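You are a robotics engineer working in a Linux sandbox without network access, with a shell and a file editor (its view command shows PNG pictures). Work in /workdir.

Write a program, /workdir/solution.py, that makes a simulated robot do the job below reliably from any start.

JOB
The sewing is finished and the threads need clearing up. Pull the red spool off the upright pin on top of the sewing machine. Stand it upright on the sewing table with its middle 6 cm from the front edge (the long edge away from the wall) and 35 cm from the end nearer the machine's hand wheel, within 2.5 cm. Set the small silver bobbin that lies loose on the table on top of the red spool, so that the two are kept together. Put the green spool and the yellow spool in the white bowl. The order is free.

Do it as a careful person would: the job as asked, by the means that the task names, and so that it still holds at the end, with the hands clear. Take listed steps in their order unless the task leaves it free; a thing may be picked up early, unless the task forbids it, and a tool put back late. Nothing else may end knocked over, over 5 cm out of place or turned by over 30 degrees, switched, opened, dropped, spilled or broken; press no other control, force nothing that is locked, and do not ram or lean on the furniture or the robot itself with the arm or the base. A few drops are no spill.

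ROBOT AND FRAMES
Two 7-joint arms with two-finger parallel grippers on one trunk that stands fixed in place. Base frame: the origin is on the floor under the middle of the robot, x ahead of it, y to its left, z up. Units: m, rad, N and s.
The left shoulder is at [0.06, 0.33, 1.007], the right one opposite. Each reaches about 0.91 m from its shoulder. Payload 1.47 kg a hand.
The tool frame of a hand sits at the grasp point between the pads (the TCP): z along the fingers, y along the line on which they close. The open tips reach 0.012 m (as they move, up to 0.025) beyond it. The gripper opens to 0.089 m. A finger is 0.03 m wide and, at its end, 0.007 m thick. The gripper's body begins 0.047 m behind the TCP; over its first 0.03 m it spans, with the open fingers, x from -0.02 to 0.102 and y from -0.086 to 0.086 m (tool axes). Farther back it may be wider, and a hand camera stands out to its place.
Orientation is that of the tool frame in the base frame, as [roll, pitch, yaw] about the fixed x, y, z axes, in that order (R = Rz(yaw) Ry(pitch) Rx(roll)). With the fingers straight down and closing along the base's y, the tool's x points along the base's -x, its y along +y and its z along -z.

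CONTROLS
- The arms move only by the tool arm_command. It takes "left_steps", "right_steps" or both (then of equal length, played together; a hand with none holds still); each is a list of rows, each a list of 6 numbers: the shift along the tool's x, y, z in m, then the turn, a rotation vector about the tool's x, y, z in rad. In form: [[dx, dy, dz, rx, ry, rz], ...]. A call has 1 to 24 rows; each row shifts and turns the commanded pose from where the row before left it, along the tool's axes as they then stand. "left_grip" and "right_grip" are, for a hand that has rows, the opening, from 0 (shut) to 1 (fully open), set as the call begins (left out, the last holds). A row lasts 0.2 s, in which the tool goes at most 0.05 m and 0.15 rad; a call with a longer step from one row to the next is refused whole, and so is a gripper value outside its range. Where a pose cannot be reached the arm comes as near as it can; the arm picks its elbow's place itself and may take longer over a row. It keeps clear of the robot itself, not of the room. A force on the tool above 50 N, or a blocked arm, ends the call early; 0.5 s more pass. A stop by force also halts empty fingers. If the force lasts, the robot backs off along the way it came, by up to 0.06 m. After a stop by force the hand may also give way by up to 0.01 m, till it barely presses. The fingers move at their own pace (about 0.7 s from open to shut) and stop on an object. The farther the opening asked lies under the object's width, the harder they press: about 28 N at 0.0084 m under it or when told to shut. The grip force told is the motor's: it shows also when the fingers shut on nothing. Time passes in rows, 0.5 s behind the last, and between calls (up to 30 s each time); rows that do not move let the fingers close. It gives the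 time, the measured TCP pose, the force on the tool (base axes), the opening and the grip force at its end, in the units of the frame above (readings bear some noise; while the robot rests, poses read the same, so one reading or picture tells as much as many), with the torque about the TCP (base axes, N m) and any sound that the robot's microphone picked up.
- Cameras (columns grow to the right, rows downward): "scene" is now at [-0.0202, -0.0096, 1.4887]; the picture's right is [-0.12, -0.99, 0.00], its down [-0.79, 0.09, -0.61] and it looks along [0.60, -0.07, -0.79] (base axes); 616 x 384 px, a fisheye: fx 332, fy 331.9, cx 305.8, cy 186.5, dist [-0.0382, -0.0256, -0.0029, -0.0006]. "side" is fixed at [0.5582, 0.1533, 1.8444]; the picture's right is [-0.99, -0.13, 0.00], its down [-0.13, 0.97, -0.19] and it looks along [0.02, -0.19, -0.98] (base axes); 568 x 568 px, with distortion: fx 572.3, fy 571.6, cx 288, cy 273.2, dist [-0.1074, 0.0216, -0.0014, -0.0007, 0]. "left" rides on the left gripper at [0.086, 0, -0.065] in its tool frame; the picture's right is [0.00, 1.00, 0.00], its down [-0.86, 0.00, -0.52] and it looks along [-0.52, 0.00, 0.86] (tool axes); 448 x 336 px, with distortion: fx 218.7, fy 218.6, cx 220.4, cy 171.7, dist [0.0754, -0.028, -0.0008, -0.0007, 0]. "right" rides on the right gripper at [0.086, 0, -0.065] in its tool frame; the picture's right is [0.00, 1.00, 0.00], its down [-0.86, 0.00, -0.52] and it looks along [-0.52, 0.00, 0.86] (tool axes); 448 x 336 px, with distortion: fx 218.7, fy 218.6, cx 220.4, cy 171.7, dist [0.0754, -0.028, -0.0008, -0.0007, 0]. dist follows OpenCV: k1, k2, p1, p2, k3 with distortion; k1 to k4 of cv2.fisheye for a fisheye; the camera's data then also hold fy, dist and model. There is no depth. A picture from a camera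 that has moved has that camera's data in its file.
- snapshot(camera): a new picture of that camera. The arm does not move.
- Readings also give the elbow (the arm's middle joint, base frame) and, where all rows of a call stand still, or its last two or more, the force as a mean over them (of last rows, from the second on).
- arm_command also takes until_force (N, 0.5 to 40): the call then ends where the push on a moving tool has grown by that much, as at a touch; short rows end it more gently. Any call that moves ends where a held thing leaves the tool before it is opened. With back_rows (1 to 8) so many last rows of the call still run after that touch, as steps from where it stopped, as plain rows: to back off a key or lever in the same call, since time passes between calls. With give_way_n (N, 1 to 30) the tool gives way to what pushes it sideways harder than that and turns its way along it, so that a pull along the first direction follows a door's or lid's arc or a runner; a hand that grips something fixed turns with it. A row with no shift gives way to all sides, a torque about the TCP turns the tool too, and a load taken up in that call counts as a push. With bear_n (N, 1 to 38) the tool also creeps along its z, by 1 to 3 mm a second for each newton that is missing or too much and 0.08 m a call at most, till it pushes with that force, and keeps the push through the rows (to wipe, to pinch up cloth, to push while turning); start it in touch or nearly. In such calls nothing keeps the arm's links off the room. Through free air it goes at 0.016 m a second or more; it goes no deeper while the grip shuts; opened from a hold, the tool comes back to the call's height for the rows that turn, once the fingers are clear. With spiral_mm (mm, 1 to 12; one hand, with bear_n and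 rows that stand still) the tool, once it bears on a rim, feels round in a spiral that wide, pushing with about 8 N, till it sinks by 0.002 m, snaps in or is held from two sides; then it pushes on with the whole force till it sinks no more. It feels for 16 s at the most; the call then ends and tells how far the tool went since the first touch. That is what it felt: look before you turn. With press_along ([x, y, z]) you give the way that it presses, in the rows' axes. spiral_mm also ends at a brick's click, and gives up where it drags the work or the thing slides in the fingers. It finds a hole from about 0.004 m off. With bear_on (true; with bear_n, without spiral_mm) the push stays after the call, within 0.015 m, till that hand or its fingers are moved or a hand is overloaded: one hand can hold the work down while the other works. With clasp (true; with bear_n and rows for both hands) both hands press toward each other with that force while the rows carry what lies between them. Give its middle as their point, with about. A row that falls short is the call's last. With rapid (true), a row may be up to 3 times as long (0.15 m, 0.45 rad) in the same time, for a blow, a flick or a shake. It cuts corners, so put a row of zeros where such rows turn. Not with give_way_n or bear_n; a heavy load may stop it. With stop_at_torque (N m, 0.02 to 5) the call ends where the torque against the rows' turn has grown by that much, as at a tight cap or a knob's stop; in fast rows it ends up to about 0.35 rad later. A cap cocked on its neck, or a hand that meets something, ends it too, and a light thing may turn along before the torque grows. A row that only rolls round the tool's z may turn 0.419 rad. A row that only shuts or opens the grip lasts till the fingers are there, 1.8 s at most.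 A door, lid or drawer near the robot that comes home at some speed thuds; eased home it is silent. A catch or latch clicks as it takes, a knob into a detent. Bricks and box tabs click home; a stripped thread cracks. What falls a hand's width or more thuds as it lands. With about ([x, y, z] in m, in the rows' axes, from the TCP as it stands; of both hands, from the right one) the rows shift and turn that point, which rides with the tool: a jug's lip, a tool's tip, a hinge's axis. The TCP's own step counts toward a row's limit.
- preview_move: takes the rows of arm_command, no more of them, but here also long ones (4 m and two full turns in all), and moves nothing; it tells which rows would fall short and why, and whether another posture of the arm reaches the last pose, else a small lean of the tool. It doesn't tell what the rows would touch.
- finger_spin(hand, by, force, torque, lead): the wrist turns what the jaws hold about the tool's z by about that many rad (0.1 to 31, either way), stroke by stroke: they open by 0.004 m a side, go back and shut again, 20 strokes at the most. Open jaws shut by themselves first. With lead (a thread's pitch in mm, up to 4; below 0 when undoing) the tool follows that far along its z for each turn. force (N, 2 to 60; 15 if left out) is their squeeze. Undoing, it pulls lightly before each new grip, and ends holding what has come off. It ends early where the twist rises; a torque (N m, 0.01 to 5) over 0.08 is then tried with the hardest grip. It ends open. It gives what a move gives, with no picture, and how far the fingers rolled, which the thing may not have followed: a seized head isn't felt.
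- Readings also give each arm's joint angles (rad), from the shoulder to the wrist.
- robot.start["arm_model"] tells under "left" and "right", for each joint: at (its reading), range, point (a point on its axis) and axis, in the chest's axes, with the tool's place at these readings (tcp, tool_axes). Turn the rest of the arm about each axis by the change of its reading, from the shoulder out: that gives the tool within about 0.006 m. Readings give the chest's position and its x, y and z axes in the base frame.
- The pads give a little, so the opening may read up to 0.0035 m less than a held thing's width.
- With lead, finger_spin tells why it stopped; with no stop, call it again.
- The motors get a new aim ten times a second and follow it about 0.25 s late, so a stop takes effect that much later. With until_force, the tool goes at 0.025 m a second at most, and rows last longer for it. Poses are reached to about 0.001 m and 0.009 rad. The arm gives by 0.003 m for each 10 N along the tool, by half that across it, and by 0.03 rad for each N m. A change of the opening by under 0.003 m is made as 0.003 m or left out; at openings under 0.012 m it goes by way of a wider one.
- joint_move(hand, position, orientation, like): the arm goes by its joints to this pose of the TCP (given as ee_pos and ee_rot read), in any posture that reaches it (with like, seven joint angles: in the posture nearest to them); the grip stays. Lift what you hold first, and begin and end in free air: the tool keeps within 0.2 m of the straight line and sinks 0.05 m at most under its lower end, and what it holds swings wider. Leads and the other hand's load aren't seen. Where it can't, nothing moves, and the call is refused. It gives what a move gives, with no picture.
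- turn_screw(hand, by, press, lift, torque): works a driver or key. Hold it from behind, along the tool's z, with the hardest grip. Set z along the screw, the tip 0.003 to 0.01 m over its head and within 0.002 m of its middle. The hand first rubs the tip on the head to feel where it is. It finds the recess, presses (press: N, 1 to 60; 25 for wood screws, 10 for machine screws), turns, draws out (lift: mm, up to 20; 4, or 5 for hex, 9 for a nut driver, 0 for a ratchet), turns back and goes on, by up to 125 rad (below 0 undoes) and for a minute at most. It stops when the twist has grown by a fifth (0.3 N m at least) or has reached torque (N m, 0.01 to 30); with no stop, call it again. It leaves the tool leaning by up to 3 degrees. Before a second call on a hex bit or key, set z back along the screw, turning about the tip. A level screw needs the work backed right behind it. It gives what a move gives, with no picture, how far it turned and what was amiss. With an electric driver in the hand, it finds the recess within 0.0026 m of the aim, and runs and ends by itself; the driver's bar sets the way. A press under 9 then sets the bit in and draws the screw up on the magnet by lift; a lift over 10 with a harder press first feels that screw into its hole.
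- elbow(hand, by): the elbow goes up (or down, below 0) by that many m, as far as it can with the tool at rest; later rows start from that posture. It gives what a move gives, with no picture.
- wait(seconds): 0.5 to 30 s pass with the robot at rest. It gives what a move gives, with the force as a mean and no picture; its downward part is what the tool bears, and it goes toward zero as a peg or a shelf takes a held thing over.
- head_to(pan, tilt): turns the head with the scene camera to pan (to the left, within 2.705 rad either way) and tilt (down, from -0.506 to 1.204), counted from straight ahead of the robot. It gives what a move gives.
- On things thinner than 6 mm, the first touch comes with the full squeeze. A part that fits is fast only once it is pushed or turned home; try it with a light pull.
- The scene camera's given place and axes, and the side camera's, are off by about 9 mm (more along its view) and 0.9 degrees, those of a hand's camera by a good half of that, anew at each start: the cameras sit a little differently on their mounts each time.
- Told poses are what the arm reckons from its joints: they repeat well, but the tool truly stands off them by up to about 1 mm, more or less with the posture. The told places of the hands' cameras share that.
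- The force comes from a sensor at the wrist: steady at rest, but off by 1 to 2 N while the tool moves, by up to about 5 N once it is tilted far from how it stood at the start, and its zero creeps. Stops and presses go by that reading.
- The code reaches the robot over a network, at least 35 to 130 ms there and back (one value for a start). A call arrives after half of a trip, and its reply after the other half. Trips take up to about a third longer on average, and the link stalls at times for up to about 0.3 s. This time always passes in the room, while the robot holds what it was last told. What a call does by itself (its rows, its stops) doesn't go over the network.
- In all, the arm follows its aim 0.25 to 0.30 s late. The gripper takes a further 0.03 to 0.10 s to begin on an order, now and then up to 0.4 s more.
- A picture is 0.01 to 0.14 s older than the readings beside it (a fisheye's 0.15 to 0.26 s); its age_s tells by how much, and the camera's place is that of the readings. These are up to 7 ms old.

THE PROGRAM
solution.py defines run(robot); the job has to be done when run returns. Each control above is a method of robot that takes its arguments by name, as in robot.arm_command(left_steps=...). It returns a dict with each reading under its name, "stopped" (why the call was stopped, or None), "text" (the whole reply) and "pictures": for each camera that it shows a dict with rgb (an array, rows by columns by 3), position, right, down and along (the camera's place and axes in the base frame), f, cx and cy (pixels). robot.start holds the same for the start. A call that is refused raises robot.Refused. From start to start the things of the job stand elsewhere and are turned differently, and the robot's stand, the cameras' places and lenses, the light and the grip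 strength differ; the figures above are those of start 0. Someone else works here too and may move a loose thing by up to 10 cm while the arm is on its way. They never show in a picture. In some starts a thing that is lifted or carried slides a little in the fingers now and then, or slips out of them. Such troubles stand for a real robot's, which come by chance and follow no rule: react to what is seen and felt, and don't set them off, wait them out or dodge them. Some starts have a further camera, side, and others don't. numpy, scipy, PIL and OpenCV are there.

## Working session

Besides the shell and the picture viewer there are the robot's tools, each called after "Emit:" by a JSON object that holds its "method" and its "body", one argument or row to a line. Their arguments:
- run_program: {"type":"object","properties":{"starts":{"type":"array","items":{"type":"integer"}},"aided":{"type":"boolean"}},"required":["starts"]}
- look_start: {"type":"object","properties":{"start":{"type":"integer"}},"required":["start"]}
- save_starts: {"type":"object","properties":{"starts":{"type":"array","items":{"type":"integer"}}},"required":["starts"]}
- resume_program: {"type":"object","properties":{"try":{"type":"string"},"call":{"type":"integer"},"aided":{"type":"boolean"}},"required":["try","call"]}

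Start 0 reads:
time: 0.0
left_ee_pos: [0.3614, 0.1501, 1.2111]
left_ee_rot: [-3.142, 0.0, 3.14]
left_contact_force: [0.0, 0.0, 0.0]
left_moment: [0.0, 0.0, 0.0]
left_gripper_width: 0.0887
left_gripper_force: 0.1
left_joint angles: [0.902, -0.326, -0.264, 1.642, -0.087, 1.813, -2.513]
left_elbow: [0.0419, 0.3739, 1.3009]
right_ee_pos: [0.3532, -0.1696, 1.2252]
right_ee_rot: [-3.141, 0.0, 3.142]
right_contact_force: [0.0, 0.0, 0.0]
right_moment: [0.0, 0.0, 0.0]
right_gripper_width: 0.0887
right_gripper_force: 0.0
right_joint angles: [1.203, -0.403, -0.468, 1.62, -0.187, 1.88, -2.431]
right_elbow: [0.0559, -0.4059, 1.295]
chest position: [0.0001, 0.0, 1.007]
chest axes: [[1.0, 0.0, 0.0], [0.0, 1.0, 0.0], [0.0, 0.0, 1.0]]
head pan, tilt: [-0.117, 0.916]
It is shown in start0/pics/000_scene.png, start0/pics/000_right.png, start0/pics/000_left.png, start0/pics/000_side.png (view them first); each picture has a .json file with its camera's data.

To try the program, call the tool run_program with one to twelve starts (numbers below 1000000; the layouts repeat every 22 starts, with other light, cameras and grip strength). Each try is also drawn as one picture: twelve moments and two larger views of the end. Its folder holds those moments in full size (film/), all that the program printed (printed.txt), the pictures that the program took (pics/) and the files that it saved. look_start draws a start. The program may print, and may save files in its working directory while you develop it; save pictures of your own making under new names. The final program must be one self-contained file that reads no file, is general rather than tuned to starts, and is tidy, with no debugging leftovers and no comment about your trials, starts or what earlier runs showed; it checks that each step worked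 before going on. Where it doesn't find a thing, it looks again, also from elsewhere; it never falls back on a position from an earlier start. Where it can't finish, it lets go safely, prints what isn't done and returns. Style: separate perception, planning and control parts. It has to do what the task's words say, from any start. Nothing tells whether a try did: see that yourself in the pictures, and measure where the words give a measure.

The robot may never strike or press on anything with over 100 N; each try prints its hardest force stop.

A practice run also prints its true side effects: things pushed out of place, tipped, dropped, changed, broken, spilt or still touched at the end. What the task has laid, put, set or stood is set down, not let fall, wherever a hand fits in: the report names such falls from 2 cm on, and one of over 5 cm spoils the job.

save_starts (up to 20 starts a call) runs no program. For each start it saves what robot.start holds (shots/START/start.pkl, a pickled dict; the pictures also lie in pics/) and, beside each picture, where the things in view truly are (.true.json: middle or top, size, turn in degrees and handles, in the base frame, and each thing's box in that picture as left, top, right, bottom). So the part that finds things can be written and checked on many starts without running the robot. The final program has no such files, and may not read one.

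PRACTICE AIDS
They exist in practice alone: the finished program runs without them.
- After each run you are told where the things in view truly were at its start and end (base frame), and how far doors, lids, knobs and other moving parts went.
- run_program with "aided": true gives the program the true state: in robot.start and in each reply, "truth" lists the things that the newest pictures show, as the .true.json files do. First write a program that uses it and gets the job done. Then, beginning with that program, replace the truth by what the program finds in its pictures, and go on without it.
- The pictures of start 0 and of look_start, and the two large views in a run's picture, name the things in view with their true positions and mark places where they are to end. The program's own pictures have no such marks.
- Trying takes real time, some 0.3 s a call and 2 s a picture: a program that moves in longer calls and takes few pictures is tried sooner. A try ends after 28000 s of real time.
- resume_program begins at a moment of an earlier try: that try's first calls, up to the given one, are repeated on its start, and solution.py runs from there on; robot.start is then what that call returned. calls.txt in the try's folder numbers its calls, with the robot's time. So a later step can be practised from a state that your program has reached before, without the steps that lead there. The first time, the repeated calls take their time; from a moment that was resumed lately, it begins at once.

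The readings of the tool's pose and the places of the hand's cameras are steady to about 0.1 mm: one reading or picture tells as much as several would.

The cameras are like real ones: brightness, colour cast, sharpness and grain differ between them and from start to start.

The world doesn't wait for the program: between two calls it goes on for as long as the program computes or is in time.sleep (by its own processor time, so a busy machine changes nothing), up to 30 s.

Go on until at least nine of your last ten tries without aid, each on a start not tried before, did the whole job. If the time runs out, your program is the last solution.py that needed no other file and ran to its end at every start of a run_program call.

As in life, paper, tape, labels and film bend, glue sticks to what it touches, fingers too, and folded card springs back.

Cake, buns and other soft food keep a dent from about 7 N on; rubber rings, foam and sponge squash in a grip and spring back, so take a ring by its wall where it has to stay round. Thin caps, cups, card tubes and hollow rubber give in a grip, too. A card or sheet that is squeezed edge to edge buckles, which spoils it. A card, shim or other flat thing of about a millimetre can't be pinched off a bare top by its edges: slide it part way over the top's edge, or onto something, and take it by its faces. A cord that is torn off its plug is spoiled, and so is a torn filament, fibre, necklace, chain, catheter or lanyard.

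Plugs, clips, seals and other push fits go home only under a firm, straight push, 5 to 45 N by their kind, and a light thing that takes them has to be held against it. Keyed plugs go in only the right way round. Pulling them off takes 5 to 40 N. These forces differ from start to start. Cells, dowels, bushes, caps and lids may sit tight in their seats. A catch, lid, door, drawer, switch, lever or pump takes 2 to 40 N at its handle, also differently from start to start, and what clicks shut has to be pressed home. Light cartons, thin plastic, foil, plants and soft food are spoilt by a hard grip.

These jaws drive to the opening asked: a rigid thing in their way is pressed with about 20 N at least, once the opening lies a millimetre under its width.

```bash
cd /workdir; ls -laR . | head -50; cat start0/pics/*.json; nproc; free -g; python3 -V; pip list 2>/dev/null
```

```text
.:
total 16
drwxr-xr-x  4 agent agent 4096 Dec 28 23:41 .
drwxr-xr-x 22 root  root  4096 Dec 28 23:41 ..
drwxr-xr-x  2 agent agent 4096 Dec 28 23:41 pics
drwxr-xr-x  3 agent agent 4096 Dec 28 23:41 start0

./pics:
total 8
drwxr-xr-x 2 agent agent 4096 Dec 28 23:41 .
drwxr-xr-x 4 agent agent 4096 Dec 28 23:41 ..

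./start0:
total 12
drwxr-xr-x 3 agent agent 4096 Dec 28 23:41 .
drwxr-xr-x 4 agent agent 4096 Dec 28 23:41 ..
drwxr-xr-x 2 agent agent 4096 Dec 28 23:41 pics

./start0/pics:
total 1064
drwxr-xr-x 2 agent agent   4096 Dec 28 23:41 .
drwxr-xr-x 3 agent agent   4096 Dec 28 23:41 ..
-rw-r--r-- 1 agent agent    275 Jan  1  1970 000_left.json
-rw-r--r-- 1 agent agent 181073 Jan  1  1970 000_left.png
-rw-r--r-- 1 agent agent    272 Jan  1  1970 000_right.json
-rw-r--r-- 1 agent agent 226673 Jan  1  1970 000_right.png
-rw-r--r-- 1 agent agent    279 Jan  1  1970 000_scene.json
-rw-r--r-- 1 agent agent 300597 Jan  1  1970 000_scene.png
-rw-r--r-- 1 agent agent    277 Jan  1  1970 000_side.json
-rw-r--r-- 1 agent agent 347927 Jan  1  1970 000_side.png
{"position": [0.2744, 0.1492, 1.2777], "right": [0.0025, 1.0, 0.0015], "down": [0.8553, -0.0029, 0.5181], "along": [0.5181, -0.0001, -0.8553], "f": 218.7, "cx": 220.4, "cy": 171.7, "fy": 218.6, "dist": [0.0754, -0.028, -0.0008, -0.0007, 0], "model": "radial", "age_s": 0.026}{"position": [0.266, -0.1699, 1.2895], "right": [0.0007, 1.0, 0.0009], "down": [0.8554, -0.0011, 0.518], "along": [0.518, 0.0004, -0.8554], "f": 218.7, "cx": 220.4, "cy": 171.7, "fy": 218.6, "dist": [0.0754, -0.028, -0.0008, -0.0007, 0], "model": "radial", "age_s": 0.044}{"position": [-0.0202, -0.0096, 1.4887], "right": [-0.117, -0.9931, 0.0], "down": [-0.7879, 0.0928, -0.6087], "along": [0.6045, -0.0712, -0.7934], "f": 332.0, "cx": 305.8, "cy": 186.5, "fy": 331.9, "dist": [-0.0382, -0.0256, -0.0029, -0.0006], "model": "fisheye", "age_s": 0.227}{"position": [0.5582, 0.1533, 1.8444], "right": [-0.9913, -0.1314, 0.0], "down": [-0.1291, 0.9735, -0.1887], "along": [0.0248, -0.187, -0.982], "f": 572.3, "cx": 288.0, "cy": 273.2, "fy": 571.6, "dist": [-0.1074, 0.0216, -0.0014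, -0.0007, 0], "model": "radial", "age_s": 0.033}2
               total        used        free      shared  buff/cache   available
Mem:               3           0           3           0           0           3
Swap:              0           0           0
Python 3.13.15
```

View /workdir/start0/pics/000_scene.png

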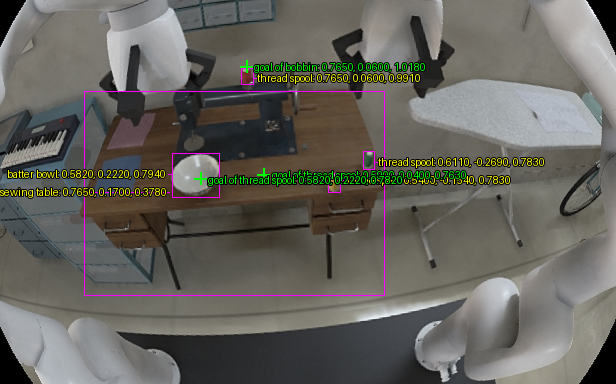

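View /workdir/start0/pics/000_side.png

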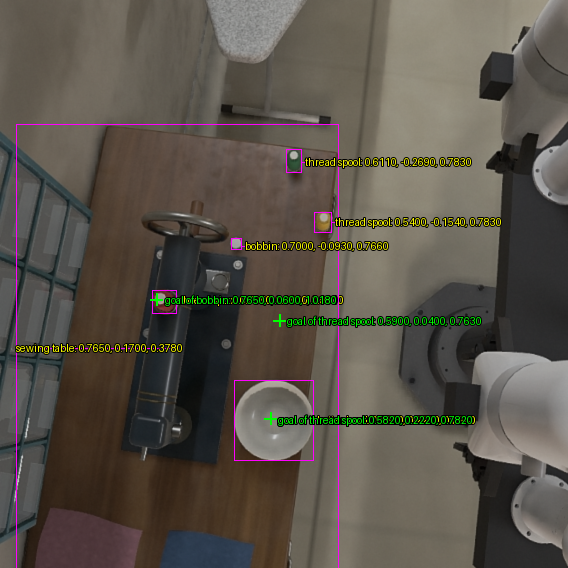

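View /workdir/start0/pics/000_left.png

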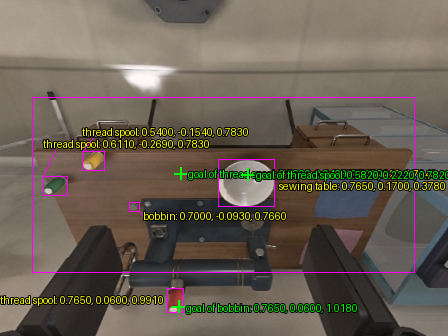

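View /workdir/start0/pics/000_right.png

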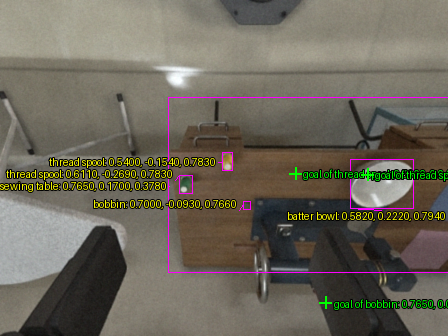

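Emit:
{"method": "save_starts", "body": {
  "starts": [0,1,2,3,4,5,6,7,8,9,10,11,12,13,14,15,16,17,18,19]
}}

```text
shots/0: start.pkl, pics/000_scene.true.json, pics/000_right.true.json, pics/000_left.true.json, pics/000_side.true.json
shots/1: start.pkl, pics/000_scene.true.json, pics/000_right.true.json, pics/000_left.true.json, pics/000_side.true.json
shots/2: start.pkl, pics/000_scene.true.json, pics/000_right.true.json, pics/000_left.true.json, pics/000_side.true.json
shots/3: start.pkl, pics/000_scene.true.json, pics/000_right.true.json, pics/000_left.true.json, pics/000_side.true.json
shots/4: start.pkl, pics/000_scene.true.json, pics/000_right.true.json, pics/000_left.true.json, pics/000_side.true.json
shots/5: start.pkl, pics/000_scene.true.json, pics/000_right.true.json, pics/000_left.true.json, pics/000_side.true.json
shots/6: start.pkl, pics/000_scene.true.json, pics/000_right.true.json, pics/000_left.true.json, pics/000_side.true.json
shots/7: start.pkl, pics/000_scene.true.json, pics/000_right.true.json, pics/000_left.true.json, pics/000_side.true.json
shots/8: start.pkl, pics/000_scene.true.json, pics/000_right.true.json, pics/000_left.true.json, pics/000_side.true.json
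shots/9: start.pkl, pics/000_scene.true.json, pics/000_right.true.json, pics/000_left.true.json, pics/000_side.true.json
shots/10: start.pkl, pics/000_scene.true.json, pics/000_right.true.json, pics/000_left.true.json, pics/000_side.true.json
shots/11: start.pkl, pics/000_scene.true.json, pics/000_right.true.json, pics/000_left.true.json, pics/000_side.true.json
shots/12: start.pkl, pics/000_scene.true.json, pics/000_right.true.json, pics/000_left.true.json, pics/000_side.true.json
shots/13: start.pkl, pics/000_scene.true.json, pics/000_right.true.json, pics/000_left.true.json, pics/000_side.true.json
shots/14: start.pkl, pics/000_scene.true.json, pics/000_right.true.json, pics/000_left.true.json, pics/000_side.true.json
shots/15: start.pkl, pics/000_scene.true.json, pics/000_right.true.json, pics/000_left.true.json, pics/000_side.true.json
shots/16: start.pkl, pics/000_scene.true.json, pics/000_right.true.json, pics/000_left.true.json, pics/000_side.true.json
shots/17: start.pkl, pics/000_scene.true.json, pics/000_right.true.json, pics/000_left.true.json, pics/000_side.true.json
shots/18: start.pkl, pics/000_scene.true.json, pics/000_right.true.json, pics/000_left.true.json, pics/000_side.true.json
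shots/19: start.pkl, pics/000_scene.true.json, pics/000_right.true.json, pics/000_left.true.json, pics/000_side.true.json
```

```bash
cd /workdir; ls -R shots/0 shots/1; cat shots/0/pics/000_side.true.json; echo; cat shots/0/pics/000_scene.true.json; python3 -c "
import pickle
s=pickle.load(open('shots/0/start.pkl','rb'))
for k,v in s.items():
    if k=='pictures':
        for c,p in v.items(): print(c,{a:(b if a!='rgb' else b.shape) for a,b in p.items()})
    else: print(k,':',v)
"; python3 -c "import cv2,numpy,scipy,PIL;print(cv2.__version__,numpy.__version__,scipy.__version__,PIL.__version__)"; python3 -c "import matplotlib"; python3 -c "import sklearn"; python3 -c "import torch"; which gcc g++ cc
```

```text
shots/0:
pics
start.pkl

shots/0/pics:
000_left.json
000_left.png
000_left.true.json
000_right.json
000_right.png
000_right.true.json
000_scene.json
000_scene.png
000_scene.true.json
000_side.json
000_side.png
000_side.true.json

shots/1:
pics
start.pkl

shots/1/pics:
000_left.json
000_left.png
000_left.true.json
000_right.json
000_right.png
000_right.true.json
000_scene.json
000_scene.png
000_scene.true.json
000_side.json
000_side.png
000_side.true.json
{"time_s": 0.0, "things": [{"name": "thread spool", "centre": [0.765, 0.06, 0.991], "size": [0.03, 0.03, 0.047], "yaw": 0.0, "tilt": 0, "foot_top_z": [0.968, 1.015], "box": [152, 290, 176, 313]}, {"name": "sewing table", "centre": [0.765, 0.17, 0.378], "size": [0.96, 0.48, 0.764], "yaw": -90.0, "tilt": 0, "foot_top_z": [-0.004, 0.76], "box": [16, 124, 338, 576]}, {"name": "bobbin", "centre": [0.7, -0.093, 0.766], "size": [0.021, 0.021, 0.012], "yaw": -95.0, "tilt": 0, "foot_top_z": [0.76, 0.772], "box": [231, 238, 241, 249]}, {"name": "thread spool", "centre": [0.611, -0.269, 0.783], "size": [0.03, 0.03, 0.047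], "yaw": -127.0, "tilt": 0, "foot_top_z": [0.76, 0.807], "box": [286, 149, 301, 172]}, {"name": "batter bowl", "centre": [0.582, 0.222, 0.794], "size": [0.137, 0.13, 0.068], "yaw": -10.0, "tilt": 0, "foot_top_z": [0.76, 0.828], "box": [234, 380, 313, 460]}, {"name": "thread spool", "centre": [0.54, -0.154, 0.783], "size": [0.03, 0.03, 0.047], "yaw": -163.0, "tilt": 0, "foot_top_z": [0.76, 0.807], "box": [314, 212, 331, 232]}]}
{"time_s": 0.0, "things": [{"name": "thread spool", "centre": [0.765, 0.06, 0.991], "size": [0.03, 0.03, 0.047], "yaw": 0.0, "tilt": 0, "foot_top_z": [0.968, 1.015], "box": [241, 68, 253, 84]}, {"name": "sewing table", "centre": [0.765, 0.17, 0.378], "size": [0.96, 0.48, 0.764], "yaw": -90.0, "tilt": 0, "foot_top_z": [-0.004, 0.76], "box": [84, 91, 384, 295]}, {"name": "bobbin", "centre": [0.7, -0.093, 0.766], "size": [0.021, 0.021, 0.012], "yaw": -95.0, "tilt": 0, "foot_top_z": [0.76, 0.772]}, {"name": "thread spool", "centre": [0.611, -0.269, 0.783], "size": [0.03, 0.03, 0.047], "yaw": -127.0, "tilt": 0, "foot_top_z": [0.76, 0.807], "box": [363, 151, 374, 169]}, {"name": "batter bowl", "centre": [0.582, 0.222, 0.794], "size": [0.137, 0.13, 0.068], "yaw": -10.0, "tilt": 0, "foot_top_z": [0.76, 0.828], "box": [172, 153, 219, 197]}, {"name": "thread spool", "centre": [0.54, -0.154, 0.783], "size": [0.03, 0.03, 0.047], "yaw": -163.0, "tilt": 0, "foot_top_z": [0.76, 0.807], "box": [328, 173, 340, 192]}]}stopped : None
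text : time: 0.0
left_ee_pos: [0.3614, 0.1501, 1.2111]
left_ee_rot: [-3.142, 0.0, 3.14]
left_contact_force: [0.0, 0.0, 0.0]
left_moment: [0.0, 0.0, 0.0]
left_gripper_width: 0.0887
left_gripper_force: 0.1
left_joint angles: [0.902, -0.326, -0.264, 1.642, -0.087, 1.813, -2.513]
left_elbow: [0.0419, 0.3739, 1.3009]
right_ee_pos: [0.3532, -0.1696, 1.2252]
right_ee_rot: [-3.141, 0.0, 3.142]
right_contact_force: [0.0, 0.0, 0.0]
right_moment: [0.0, 0.0, 0.0]
right_gripper_width: 0.0887
right_gripper_force: 0.0
right_joint angles: [1.203, -0.403, -0.468, 1.62, -0.187, 1.88, -2.431]
right_elbow: [0.0559, -0.4059, 1.295]
chest position: [0.0001, 0.0, 1.007]
chest axes: [[1.0, 0.0, 0.0], [0.0, 1.0, 0.0], [0.0, 0.0, 1.0]]
head pan, tilt: [-0.117, 0.916]
time : 0.0
left_ee_pos : [0.3614, 0.1501, 1.2111]
left_ee_rot : [-3.142, 0.0, 3.14]
left_contact_force : [0.0, 0.0, 0.0]
left_moment : [0.0, 0.0, 0.0]
left_gripper_width : 0.0887
left_gripper_force : 0.1
left_joint angles : [0.902, -0.326, -0.264, 1.642, -0.087, 1.813, -2.513]
left_elbow : [0.0419, 0.3739, 1.3009]
right_ee_pos : [0.3532, -0.1696, 1.2252]
right_ee_rot : [-3.141, 0.0, 3.142]
right_contact_force : [0.0, 0.0, 0.0]
right_moment : [0.0, 0.0, 0.0]
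right_gripper_width : 0.0887
right_gripper_force : 0.0
right_joint angles : [1.203, -0.403, -0.468, 1.62, -0.187, 1.88, -2.431]
right_elbow : [0.0559, -0.4059, 1.295]
chest position : [0.0001, 0.0, 1.007]
chest axes : [[1.0, 0.0, 0.0], [0.0, 1.0, 0.0], [0.0, 0.0, 1.0]]
head pan, tilt : [-0.117, 0.916]
scene {'position': array([-0.0202, -0.0096,  1.4887]), 'right': array([-0.117 , -0.9931,  0.    ]), 'down': array([-0.7879,  0.0928, -0.6087]), 'along': array([ 0.6045, -0.0712, -0.7934]), 'f': 332.0, 'cx': 305.8, 'cy': 186.5, 'fy': 331.9, 'dist': array([-0.0382, -0.0256, -0.0029, -0.0006]), 'model': 'fisheye', 'age_s': 0.227, 'rgb': (384, 616, 3)}
right {'position': array([ 0.266 , -0.1699,  1.2895]), 'right': array([7.e-04, 1.e+00, 9.e-04]), 'down': array([ 0.8554, -0.0011,  0.518 ]), 'along': array([ 5.180e-01,  4.000e-04, -8.554e-01]), 'f': 218.7, 'cx': 220.4, 'cy': 171.7, 'fy': 218.6, 'dist': array([ 0.0754, -0.028 , -0.0008, -0.0007,  0.    ]), 'model': 'radial', 'age_s': 0.044, 'rgb': (336, 448, 3)}
left {'position': array([0.2744, 0.1492, 1.2777]), 'right': array([0.0025, 1.    , 0.0015]), 'down': array([ 0.8553, -0.0029,  0.5181]), 'along': array([ 5.181e-01, -1.000e-04, -8.553e-01]), 'f': 218.7, 'cx': 220.4, 'cy': 171.7, 'fy': 218.6, 'dist': array([ 0.0754, -0.028 , -0.0008, -0.0007,  0.    ]), 'model': 'radial', 'age_s': 0.026, 'rgb': (336, 448, 3)}
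side {'position': array([0.5582, 0.1533, 1.8444]), 'right': array([-0.9913, -0.1314,  0.    ]), 'down': array([-0.1291,  0.9735, -0.1887]), 'along': array([ 0.0248, -0.187 , -0.982 ]), 'f': 572.3, 'cx': 288.0, 'cy': 273.2, 'fy': 571.6, 'dist': array([-0.1074,  0.0216, -0.0014, -0.0007,  0.    ]), 'model': 'radial', 'age_s': 0.033, 'rgb': (568, 568, 3)}
arm_model : {'left': {'at': [0.90251, -0.32585, -0.26442, 1.64288, -0.08709, 1.81305, -2.5131], 'range': [[-3.05433, 3.05433], [-2.02458, 2.05949], [-3.05433, 3.05433], [-0.05236, 3.15905], [-3.05433, 3.05433], [-1.65806, 3.10669], [-3.05433, 3.05433]], 'point': [[0.06, 0.33, 0.0], [0.06, 0.33, 0.0], [0.0019, 0.4036, 0.2776], [0.0424, 0.3745, 0.2938], [0.2999, 0.1947, 0.451], [0.2999, 0.1947, 0.451], [0.3613, 0.15, 0.354]], 'axis': [[0.0, 0.0, -1.0], [0.7849, 0.6196, 0.0], [0.1984, -0.2513, -0.9474], [0.6042, 0.7924, -0.0837], [-0.784, 0.5724, -0.24], [0.5895, 0.8077, 0.0007], [-0.0006, -0.0005, 1.0]], 'slides': [False, False, False, False, False, False, False], 'tcp': [0.3614, 0.15, 0.2042], 'tool_axes': [[-1.0, 0.0019, -0.0006], [0.0019, 1.0, 0.0005], [0.0006, 0.0005, -1.0]]}, 'right': {'at': [1.20306, -0.40352, -0.46792, 1.61967, -0.18727, 1.88059, -2.43124], 'range': [[-3.05433, 3.05433], [-2.02458, 2.05949], [-3.05433, 3.05433], [-0.05236, 3.15905], [-3.05433, 3.05433], [-1.65806, 3.10669], [-3.05433, 3.05433]], 'point': [[0.06, -0.33, 0.0], [0.06, -0.33, 0.0], [0.0186, -0.4374, 0.2695], [0.0562, -0.4057, 0.2879], [0.2953, -0.2191, 0.4649], [0.2953, -0.2191, 0.4649], [0.353, -0.1695, 0.3679]], 'axis': [[0.0, 0.0, 1.0], [-0.9331, 0.3596, 0.0], [-0.1412, -0.3664, 0.9197], [-0.6837, 0.708, 0.1771], [0.722, 0.6209, 0.3052], [-0.652, 0.7582, -0.0003], [0.0005, 0.0, -1.0]], 'slides': [False, False, False, False, False, False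, False], 'tcp': [0.353, -0.1695, 0.2181], 'tool_axes': [[-1.0, 0.0002, -0.0005], [0.0002, 1.0, 0.0], [0.0005, 0.0, -1.0]]}}
4.12.0 2.3.5 1.16.1 12.3.0Traceback (most recent call last):
  File "<string>", line 1, in <module>
    import matplotlib
ModuleNotFoundError: No module named 'matplotlib'
Traceback (most recent call last):
  File "<string>", line 1, in <module>
    import sklearn
ModuleNotFoundError: No module named 'sklearn'
Traceback (most recent call last):
  File "<string>", line 1, in <module>
    import torch
ModuleNotFoundError: No module named 'torch'
which: no gcc in (/usr/local/sbin:/usr/local/bin:/usr/sbin:/usr/bin:/sbin:/bin)
which: no g++ in (/usr/local/sbin:/usr/local/bin:/usr/sbin:/usr/bin:/sbin:/bin)
which: no cc in (/usr/local/sbin:/usr/local/bin:/usr/sbin:/usr/bin:/sbin:/bin)
```

Emit:
{"method": "save_starts", "body": {
  "starts": [20,21,22,23,24,25,26,27,28,29,30,31,32,33,34,35,36,37,38,39]
}}

```text
shots/20: start.pkl, pics/000_scene.true.json, pics/000_right.true.json, pics/000_left.true.json, pics/000_side.true.json
shots/21: start.pkl, pics/000_scene.true.json, pics/000_right.true.json, pics/000_left.true.json, pics/000_side.true.json
shots/22: start.pkl, pics/000_scene.true.json, pics/000_right.true.json, pics/000_left.true.json, pics/000_side.true.json
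shots/23: start.pkl, pics/000_scene.true.json, pics/000_right.true.json, pics/000_left.true.json, pics/000_side.true.json
shots/24: start.pkl, pics/000_scene.true.json, pics/000_right.true.json, pics/000_left.true.json, pics/000_side.true.json
shots/25: start.pkl, pics/000_scene.true.json, pics/000_right.true.json, pics/000_left.true.json, pics/000_side.true.json
shots/26: start.pkl, pics/000_scene.true.json, pics/000_right.true.json, pics/000_left.true.json, pics/000_side.true.json
shots/27: start.pkl, pics/000_scene.true.json, pics/000_right.true.json, pics/000_left.true.json, pics/000_side.true.json
shots/28: start.pkl, pics/000_scene.true.json, pics/000_right.true.json, pics/000_left.true.json, pics/000_side.true.json
shots/29: start.pkl, pics/000_scene.true.json, pics/000_right.true.json, pics/000_left.true.json, pics/000_side.true.json
shots/30: start.pkl, pics/000_scene.true.json, pics/000_right.true.json, pics/000_left.true.json, pics/000_side.true.json
shots/31: start.pkl, pics/000_scene.true.json, pics/000_right.true.json, pics/000_left.true.json, pics/000_side.true.json
shots/32: start.pkl, pics/000_scene.true.json, pics/000_right.true.json, pics/000_left.true.json, pics/000_side.true.json
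shots/33: start.pkl, pics/000_scene.true.json, pics/000_right.true.json, pics/000_left.true.json, pics/000_side.true.json
shots/34: start.pkl, pics/000_scene.true.json, pics/000_right.true.json, pics/000_left.true.json, pics/000_side.true.json
shots/35: start.pkl, pics/000_scene.true.json, pics/000_right.true.json, pics/000_left.true.json, pics/000_side.true.json
shots/36: start.pkl, pics/000_scene.true.json, pics/000_right.true.json, pics/000_left.true.json, pics/000_side.true.json
shots/37: start.pkl, pics/000_scene.true.json, pics/000_right.true.json, pics/000_left.true.json, pics/000_side.true.json
shots/38: start.pkl, pics/000_scene.true.json, pics/000_right.true.json, pics/000_left.true.json, pics/000_side.true.json
shots/39: start.pkl, pics/000_scene.true.json, pics/000_right.true.json, pics/000_left.true.json, pics/000_side.true.json
```

```bash
cd /workdir; mkdir -p dev; cat > dev/summ.py <<'E'
import pickle,json,glob,sys,numpy as np
for s in range(int(sys.argv[1]),int(sys.argv[2])):
    st=pickle.load(open(f'shots/{s}/start.pkl','rb'))
    th={}
    for f in glob.glob(f'shots/{s}/pics/*.true.json'):
        for t in json.load(open(f))['things']:
            th[(t['name'],tuple(t['centre']))]=t
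    print(s,list(st['pictures']),st['left_ee_pos'],st['right_ee_pos'],st['head pan, tilt'],st['chest position'])
    for k in sorted(th):
        t=th[k]; print('    ',t['name'],t['centre'],t['size'],t['yaw'],t['tilt'])
E
python3 dev/summ.py 0 24
```

```text
0 ['scene', 'right', 'left', 'side'] [0.3614, 0.1501, 1.2111] [0.3532, -0.1696, 1.2252] [-0.117, 0.916] [0.0001, 0.0, 1.007]
     batter bowl [0.582, 0.222, 0.794] [0.137, 0.13, 0.068] -10.0 0
     bobbin [0.7, -0.093, 0.766] [0.021, 0.021, 0.012] -95.0 0
     sewing table [0.765, 0.17, 0.378] [0.96, 0.48, 0.764] -90.0 0
     thread spool [0.54, -0.154, 0.783] [0.03, 0.03, 0.047] -163.0 0
     thread spool [0.611, -0.269, 0.783] [0.03, 0.03, 0.047] -127.0 0
     thread spool [0.765, 0.06, 0.991] [0.03, 0.03, 0.047] 0.0 0
1 ['scene', 'right', 'left', 'side'] [0.3622, 0.1486, 1.2362] [0.3284, -0.2131, 1.2805] [0.353, 0.834] [-0.0002, -0.0001, 1.007]
     batter bowl [0.584, 0.24, 0.794] [0.137, 0.13, 0.068] 96.0 0
     bobbin [0.576, -0.149, 0.766] [0.021, 0.021, 0.012] -169.0 0
     sewing table [0.765, 0.12, 0.378] [0.96, 0.48, 0.764] -90.0 0
     thread spool [0.646, -0.176, 0.783] [0.03, 0.03, 0.047] -118.0 0
     thread spool [0.765, 0.01, 0.991] [0.03, 0.03, 0.047] 0.0 0
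     thread spool [0.769, -0.303, 0.783] [0.03, 0.03, 0.047] -22.0 0
2 ['scene', 'right', 'left', 'side'] [0.3601, 0.1538, 1.2256] [0.3378, -0.1972, 1.2691] [-0.066, 0.524] [0.0, -0.0001, 1.007]
     batter bowl [0.591, 0.173, 0.794] [0.137, 0.13, 0.068] -159.0 0
     bobbin [0.734, -0.127, 0.766] [0.021, 0.021, 0.012] 134.0 0
     sewing table [0.765, 0.17, 0.378] [0.96, 0.48, 0.764] -90.0 0
     thread spool [0.57, -0.28, 0.783] [0.03, 0.03, 0.047] 12.0 0
     thread spool [0.693, -0.178, 0.783] [0.03, 0.03, 0.047] 99.0 0
     thread spool [0.765, 0.06, 0.991] [0.03, 0.03, 0.047] 0.0 0
3 ['scene', 'right', 'left', 'side'] [0.3645, 0.143, 1.2353] [0.3039, -0.1018, 1.2609] [0.333, 1.115] [-0.0001, 0.0, 1.007]
     batter bowl [0.607, 0.248, 0.794] [0.137, 0.13, 0.068] 88.0 0
     bobbin [0.662, 0.062, 0.766] [0.021, 0.021, 0.012] 78.0 0
     sewing table [0.765, 0.17, 0.378] [0.96, 0.48, 0.764] -90.0 0
     thread spool [0.692, -0.127, 0.783] [0.03, 0.03, 0.047] -23.0 0
     thread spool [0.706, -0.221, 0.783] [0.03, 0.03, 0.047] 37.0 0
     thread spool [0.765, 0.06, 0.991] [0.03, 0.03, 0.047] 0.0 0
4 ['scene', 'right', 'left', 'side'] [0.2794, 0.5254, 1.2941] [0.3469, -0.1815, 1.2645] [0.044, 0.447] [-0.0, 0.0001, 1.0071]
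     batter bowl [0.612, 0.233, 0.794] [0.137, 0.13, 0.068] -178.0 0
     bobbin [0.645, -0.168, 0.766] [0.021, 0.021, 0.012] -167.0 0
     sewing table [0.765, 0.17, 0.378] [0.96, 0.48, 0.764] -90.0 0
     thread spool [0.583, -0.219, 0.783] [0.03, 0.03, 0.047] -166.0 0
     thread spool [0.672, -0.108, 0.783] [0.03, 0.03, 0.047] 130.0 0
     thread spool [0.765, 0.06, 0.991] [0.03, 0.03, 0.047] 0.0 0
5 ['scene', 'right', 'left', 'side'] [0.3606, 0.1511, 1.2403] [0.3566, -0.1609, 1.2519] [0.079, 0.962] [0.0, -0.0002, 1.007]
     batter bowl [0.597, 0.253, 0.794] [0.137, 0.13, 0.068] 41.0 0
     bobbin [0.746, -0.232, 0.766] [0.021, 0.021, 0.012] -44.0 0
     sewing table [0.765, 0.22, 0.378] [0.96, 0.48, 0.764] -90.0 0
     thread spool [0.546, 0.011, 0.783] [0.03, 0.03, 0.047] -15.0 0
     thread spool [0.723, -0.058, 0.783] [0.03, 0.03, 0.047] -45.0 0
     thread spool [0.765, 0.11, 0.991] [0.03, 0.03, 0.047] 0.0 0
6 ['scene', 'right', 'left', 'side'] [0.3806, 0.0927, 1.1958] [0.3528, -0.1693, 1.256] [-0.283, 0.4] [-0.0001, -0.0002, 1.0069]
     batter bowl [0.65, 0.156, 0.794] [0.137, 0.13, 0.068] -123.0 0
     bobbin [0.749, -0.338, 0.766] [0.021, 0.021, 0.012] -133.0 0
     sewing table [0.815, 0.12, 0.378] [0.96, 0.48, 0.764] -90.0 0
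     thread spool [0.667, -0.098, 0.783] [0.03, 0.03, 0.047] -141.0 0
     thread spool [0.783, -0.203, 0.783] [0.03, 0.03, 0.047] 77.0 0
     thread spool [0.815, 0.01, 0.991] [0.03, 0.03, 0.047] 0.0 0
7 ['scene', 'right', 'left', 'side'] [0.3534, 0.1687, 1.238] [0.3046, -0.0979, 1.2874] [0.3, 0.609] [0.0001, -0.0001, 1.0071]
     batter bowl [0.61, 0.2, 0.794] [0.137, 0.13, 0.068] 0.0 0
     bobbin [0.587, 0.091, 0.766] [0.021, 0.021, 0.012] 85.0 0
     sewing table [0.765, 0.17, 0.378] [0.96, 0.48, 0.764] -90.0 0
     thread spool [0.654, -0.131, 0.783] [0.03, 0.03, 0.047] -148.0 0
     thread spool [0.688, -0.279, 0.783] [0.03, 0.03, 0.047] 117.0 0
     thread spool [0.765, 0.06, 0.991] [0.03, 0.03, 0.047] 0.0 0
8 ['scene', 'right', 'left', 'side'] [0.297, 0.1205, 1.3008] [0.3018, -0.1066, 1.2886] [0.424, 0.49] [0.0001, 0.0, 1.0069]
     batter bowl [0.631, 0.216, 0.794] [0.137, 0.13, 0.068] 176.0 0
     bobbin [0.586, -0.187, 0.766] [0.021, 0.021, 0.012] 115.0 0
     sewing table [0.815, 0.22, 0.378] [0.96, 0.48, 0.764] -90.0 0
     thread spool [0.789, -0.161, 0.783] [0.03, 0.03, 0.047] -37.0 0
     thread spool [0.815, 0.11, 0.991] [0.03, 0.03, 0.047] 0.0 0
     thread spool [0.819, -0.062, 0.783] [0.03, 0.03, 0.047] 4.0 0
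9 ['scene', 'right', 'left', 'side'] [0.3632, 0.1466, 1.204] [0.2944, -0.1251, 1.2722] [-0.14, 0.38] [-0.0002, -0.0, 1.0072]
     batter bowl [0.615, 0.239, 0.794] [0.137, 0.13, 0.068] 78.0 0
     bobbin [0.626, -0.069, 0.766] [0.021, 0.021, 0.012] 60.0 0
     sewing table [0.765, 0.22, 0.378] [0.96, 0.48, 0.764] -90.0 0
     thread spool [0.555, -0.201, 0.783] [0.03, 0.03, 0.047] -95.0 0
     thread spool [0.716, -0.124, 0.783] [0.03, 0.03, 0.047] 28.0 0
     thread spool [0.765, 0.11, 0.991] [0.03, 0.03, 0.047] 0.0 0
10 ['scene', 'right', 'left', 'side'] [0.3716, 0.1235, 1.2057] [0.3602, -0.1527, 1.2065] [0.14, 0.38] [0.0, 0.0, 1.007]
     batter bowl [0.611, 0.175, 0.794] [0.137, 0.13, 0.068] 155.0 0
     bobbin [0.632, -0.028, 0.766] [0.021, 0.021, 0.012] -80.0 0
     sewing table [0.765, 0.17, 0.378] [0.96, 0.48, 0.764] -90.0 0
     thread spool [0.698, -0.117, 0.783] [0.03, 0.03, 0.047] 1.0 0
     thread spool [0.765, 0.06, 0.991] [0.03, 0.03, 0.047] 0.0 0
     thread spool [0.788, -0.269, 0.783] [0.03, 0.03, 0.047] -140.0 0
11 ['scene', 'right', 'left', 'side'] [0.3528, 0.1697, 1.2036] [0.3685, -0.1306, 1.2064] [-0.298, 0.421] [-0.0, -0.0001, 1.007]
     batter bowl [0.595, 0.283, 0.794] [0.137, 0.13, 0.068] 16.0 0
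     bobbin [0.706, -0.255, 0.766] [0.021, 0.021, 0.012] 4.0 0
     sewing table [0.765, 0.17, 0.378] [0.96, 0.48, 0.764] -90.0 0
     thread spool [0.618, 0.107, 0.783] [0.03, 0.03, 0.047] 21.0 0
     thread spool [0.74, -0.172, 0.783] [0.03, 0.03, 0.047] -1.0 0
     thread spool [0.765, 0.06, 0.991] [0.03, 0.03, 0.047] 0.0 0
12 ['scene', 'right', 'left', 'side'] [0.3789, 0.1007, 1.1709] [0.2955, -0.1232, 1.2667] [0.279, 0.984] [-0.0, -0.0, 1.0069]
     batter bowl [0.637, 0.154, 0.794] [0.137, 0.13, 0.068] -6.0 0
     bobbin [0.591, -0.171, 0.766] [0.021, 0.021, 0.012] -97.0 0
     sewing table [0.815, 0.12, 0.378] [0.96, 0.48, 0.764] -90.0 0
     thread spool [0.648, -0.225, 0.783] [0.03, 0.03, 0.047] -45.0 0
     thread spool [0.651, -0.164, 0.783] [0.03, 0.03, 0.047] 124.0 0
     thread spool [0.815, 0.01, 0.991] [0.03, 0.03, 0.047] 0.0 0
13 ['scene', 'right', 'left', 'side'] [0.3526, 0.1693, 1.2351] [0.3603, -0.1545, 1.2448] [-0.435, 1.133] [0.0, -0.0, 1.0069]
     batter bowl [0.653, 0.157, 0.794] [0.137, 0.13, 0.068] -22.0 0
     bobbin [0.607, -0.105, 0.766] [0.021, 0.021, 0.012] 6.0 0
     sewing table [0.815, 0.17, 0.378] [0.96, 0.48, 0.764] -90.0 0
     thread spool [0.687, -0.066, 0.783] [0.03, 0.03, 0.047] 16.0 0
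     thread spool [0.739, -0.215, 0.783] [0.03, 0.03, 0.047] 142.0 0
     thread spool [0.815, 0.06, 0.991] [0.03, 0.03, 0.047] 0.0 0
14 ['scene', 'right', 'left', 'side'] [0.3003, 0.1117, 1.2589] [0.3396, -0.1952, 1.2517] [0.195, 0.768] [0.0, -0.0001, 1.0071]
     batter bowl [0.672, 0.143, 0.794] [0.137, 0.13, 0.068] 83.0 0
     bobbin [0.772, -0.286, 0.766] [0.021, 0.021, 0.012] -47.0 0
     sewing table [0.815, 0.17, 0.378] [0.96, 0.48, 0.764] -90.0 0
     thread spool [0.617, -0.082, 0.783] [0.03, 0.03, 0.047] -23.0 0
     thread spool [0.7, -0.233, 0.783] [0.03, 0.03, 0.047] 73.0 0
     thread spool [0.815, 0.06, 0.991] [0.03, 0.03, 0.047] 0.0 0
15 ['scene', 'right', 'left', 'side'] [0.2912, 0.5115, 1.2451] [0.3291, -0.2106, 1.2347] [0.175, 0.522] [0.0002, -0.0, 1.007]
     batter bowl [0.594, 0.151, 0.794] [0.137, 0.13, 0.068] -17.0 0
     bobbin [0.658, -0.192, 0.766] [0.021, 0.021, 0.012] 19.0 0
     sewing table [0.765, 0.17, 0.378] [0.96, 0.48, 0.764] -90.0 0
     thread spool [0.566, -0.297, 0.783] [0.03, 0.03, 0.047] 79.0 0
     thread spool [0.59, -0.206, 0.783] [0.03, 0.03, 0.047] -109.0 0
     thread spool [0.765, 0.06, 0.991] [0.03, 0.03, 0.047] 0.0 0
16 ['scene', 'right', 'left', 'side'] [0.3782, 0.1004, 1.2337] [0.3643, -0.141, 1.2413] [0.37, 0.714] [0.0, 0.0, 1.0069]
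     batter bowl [0.618, 0.289, 0.794] [0.137, 0.13, 0.068] 77.0 0
     bobbin [0.629, -0.035, 0.766] [0.021, 0.021, 0.012] -168.0 0
     sewing table [0.765, 0.12, 0.378] [0.96, 0.48, 0.764] -90.0 0
     thread spool [0.745, -0.141, 0.783] [0.03, 0.03, 0.047] -82.0 0
     thread spool [0.765, 0.01, 0.991] [0.03, 0.03, 0.047] 0.0 0
     thread spool [0.792, -0.332, 0.783] [0.03, 0.03, 0.047] 162.0 0
17 ['scene', 'right', 'left', 'side'] [0.2946, 0.1258, 1.2781] [0.2979, -0.1179, 1.2847] [0.396, 0.967] [-0.0001, 0.0001, 1.007]
     batter bowl [0.633, 0.163, 0.794] [0.137, 0.13, 0.068] -88.0 0
     bobbin [0.588, -0.177, 0.766] [0.021, 0.021, 0.012] 177.0 0
     sewing table [0.815, 0.17, 0.378] [0.96, 0.48, 0.764] -90.0 0
     thread spool [0.607, -0.228, 0.783] [0.03, 0.03, 0.047] 95.0 0
     thread spool [0.783, -0.114, 0.783] [0.03, 0.03, 0.047] 174.0 0
     thread spool [0.815, 0.06, 0.991] [0.03, 0.03, 0.047] 0.0 0
18 ['scene', 'right', 'left', 'side'] [0.36, 0.1546, 1.2491] [0.3361, -0.2016, 1.2204] [0.093, 0.852] [-0.0002, 0.0, 1.007]
     batter bowl [0.664, 0.223, 0.794] [0.137, 0.13, 0.068] -174.0 0
     bobbin [0.708, -0.28, 0.766] [0.021, 0.021, 0.012] 170.0 0
     sewing table [0.815, 0.17, 0.378] [0.96, 0.48, 0.764] -90.0 0
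     thread spool [0.8, -0.119, 0.783] [0.03, 0.03, 0.047] -102.0 0
     thread spool [0.815, 0.06, 0.991] [0.03, 0.03, 0.047] 0.0 0
     thread spool [0.823, -0.266, 0.783] [0.03, 0.03, 0.047] -60.0 0
19 ['scene', 'right', 'left', 'side'] [0.3019, 0.1076, 1.2969] [0.3646, -0.1439, 1.2086] [0.271, 0.36] [-0.0001, -0.0001, 1.007]
     batter bowl [0.648, 0.23, 0.794] [0.137, 0.13, 0.068] 165.0 0
     bobbin [0.732, -0.317, 0.766] [0.021, 0.021, 0.012] 43.0 0
     sewing table [0.815, 0.12, 0.378] [0.96, 0.48, 0.764] -90.0 0
     thread spool [0.699, -0.155, 0.783] [0.03, 0.03, 0.047] -151.0 0
     thread spool [0.701, -0.034, 0.783] [0.03, 0.03, 0.047] 2.0 0
     thread spool [0.815, 0.01, 0.991] [0.03, 0.03, 0.047] 0.0 0
20 ['scene', 'right', 'left', 'side'] [0.3688, 0.1316, 1.2385] [0.3431, -0.1884, 1.2591] [0.18, 0.492] [0.0, -0.0, 1.007]
     batter bowl [0.591, 0.261, 0.794] [0.137, 0.13, 0.068] -46.0 0
     bobbin [0.79, -0.237, 0.766] [0.021, 0.021, 0.012] 4.0 0
     sewing table [0.765, 0.17, 0.378] [0.96, 0.48, 0.764] -90.0 0
     thread spool [0.668, -0.103, 0.783] [0.03, 0.03, 0.047] -88.0 0
     thread spool [0.705, -0.263, 0.783] [0.03, 0.03, 0.047] -16.0 0
     thread spool [0.765, 0.06, 0.991] [0.03, 0.03, 0.047] 0.0 0
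21 ['scene', 'right', 'left', 'side'] [0.3641, 0.1449, 1.2204] [0.3369, -0.2002, 1.2774] [-0.07, 1.066] [-0.0001, 0.0001, 1.007]
     batter bowl [0.596, 0.12, 0.794] [0.137, 0.13, 0.068] -110.0 0
     bobbin [0.739, -0.255, 0.766] [0.021, 0.021, 0.012] -119.0 0
     sewing table [0.765, 0.12, 0.378] [0.96, 0.48, 0.764] -90.0 0
     thread spool [0.637, -0.092, 0.783] [0.03, 0.03, 0.047] -15.0 0
     thread spool [0.689, -0.278, 0.783] [0.03, 0.03, 0.047] -111.0 0
     thread spool [0.765, 0.01, 0.991] [0.03, 0.03, 0.047] 0.0 0
22 ['scene', 'right', 'left', 'side'] [0.2868, 0.1436, 1.2998] [0.3465, -0.1826, 1.2201] [-0.169, 0.688] [-0.0, 0.0001, 1.0069]
     batter bowl [0.582, 0.222, 0.794] [0.137, 0.13, 0.068] -10.0 0
     bobbin [0.7, -0.093, 0.766] [0.021, 0.021, 0.012] -95.0 0
     sewing table [0.765, 0.17, 0.378] [0.96, 0.48, 0.764] -90.0 0
     thread spool [0.54, -0.154, 0.783] [0.03, 0.03, 0.047] -163.0 0
     thread spool [0.611, -0.269, 0.783] [0.03, 0.03, 0.047] -127.0 0
     thread spool [0.765, 0.06, 0.991] [0.03, 0.03, 0.047] 0.0 0
23 ['scene', 'right', 'left', 'side'] [0.3051, 0.0978, 1.2911] [0.2746, -0.1652, 1.2869] [-0.171, 0.546] [-0.0001, -0.0001, 1.0069]
     batter bowl [0.584, 0.24, 0.794] [0.137, 0.13, 0.068] 96.0 0
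     bobbin [0.576, -0.149, 0.766] [0.021, 0.021, 0.012] -169.0 0
     sewing table [0.765, 0.12, 0.378] [0.96, 0.48, 0.764] -90.0 0
     thread spool [0.646, -0.176, 0.783] [0.03, 0.03, 0.047] -118.0 0
     thread spool [0.765, 0.01, 0.991] [0.03, 0.03, 0.047] 0.0 0
     thread spool [0.769, -0.303, 0.783] [0.03, 0.03, 0.047] -22.0 0
```

```bash
cd /workdir; cat > dev/mont.py <<'E'
import pickle,sys,numpy as np,cv2
cam=sys.argv[1]; ss=list(map(int,sys.argv[3:])); cols=int(sys.argv[2])
ims=[]
for s in ss:
    st=pickle.load(open(f'shots/{s}/start.pkl','rb'))
    if cam not in st['pictures']: continue
    im=st['pictures'][cam]['rgb'][:,:,::-1].copy()
    cv2.putText(im,str(s),(5,20),0,0.7,(0,255,255),2)
    ims.append(im)
h=max(i.shape[0] for i in ims);w=max(i.shape[1] for i in ims)
rows=-(-len(ims)//cols)
M=np.zeros((rows*h,cols*w,3),np.uint8)
for k,i in enumerate(ims):
    r,c=divmod(k,cols);M[r*h:r*h+i.shape[0],c*w:c*w+i.shape[1]]=i
cv2.imwrite('dev/m.png',M)
E
python3 dev/mont.py scene 3 0 1 2 3 4 5 6 7 8 9 10 11
```

```text
(no output)
```

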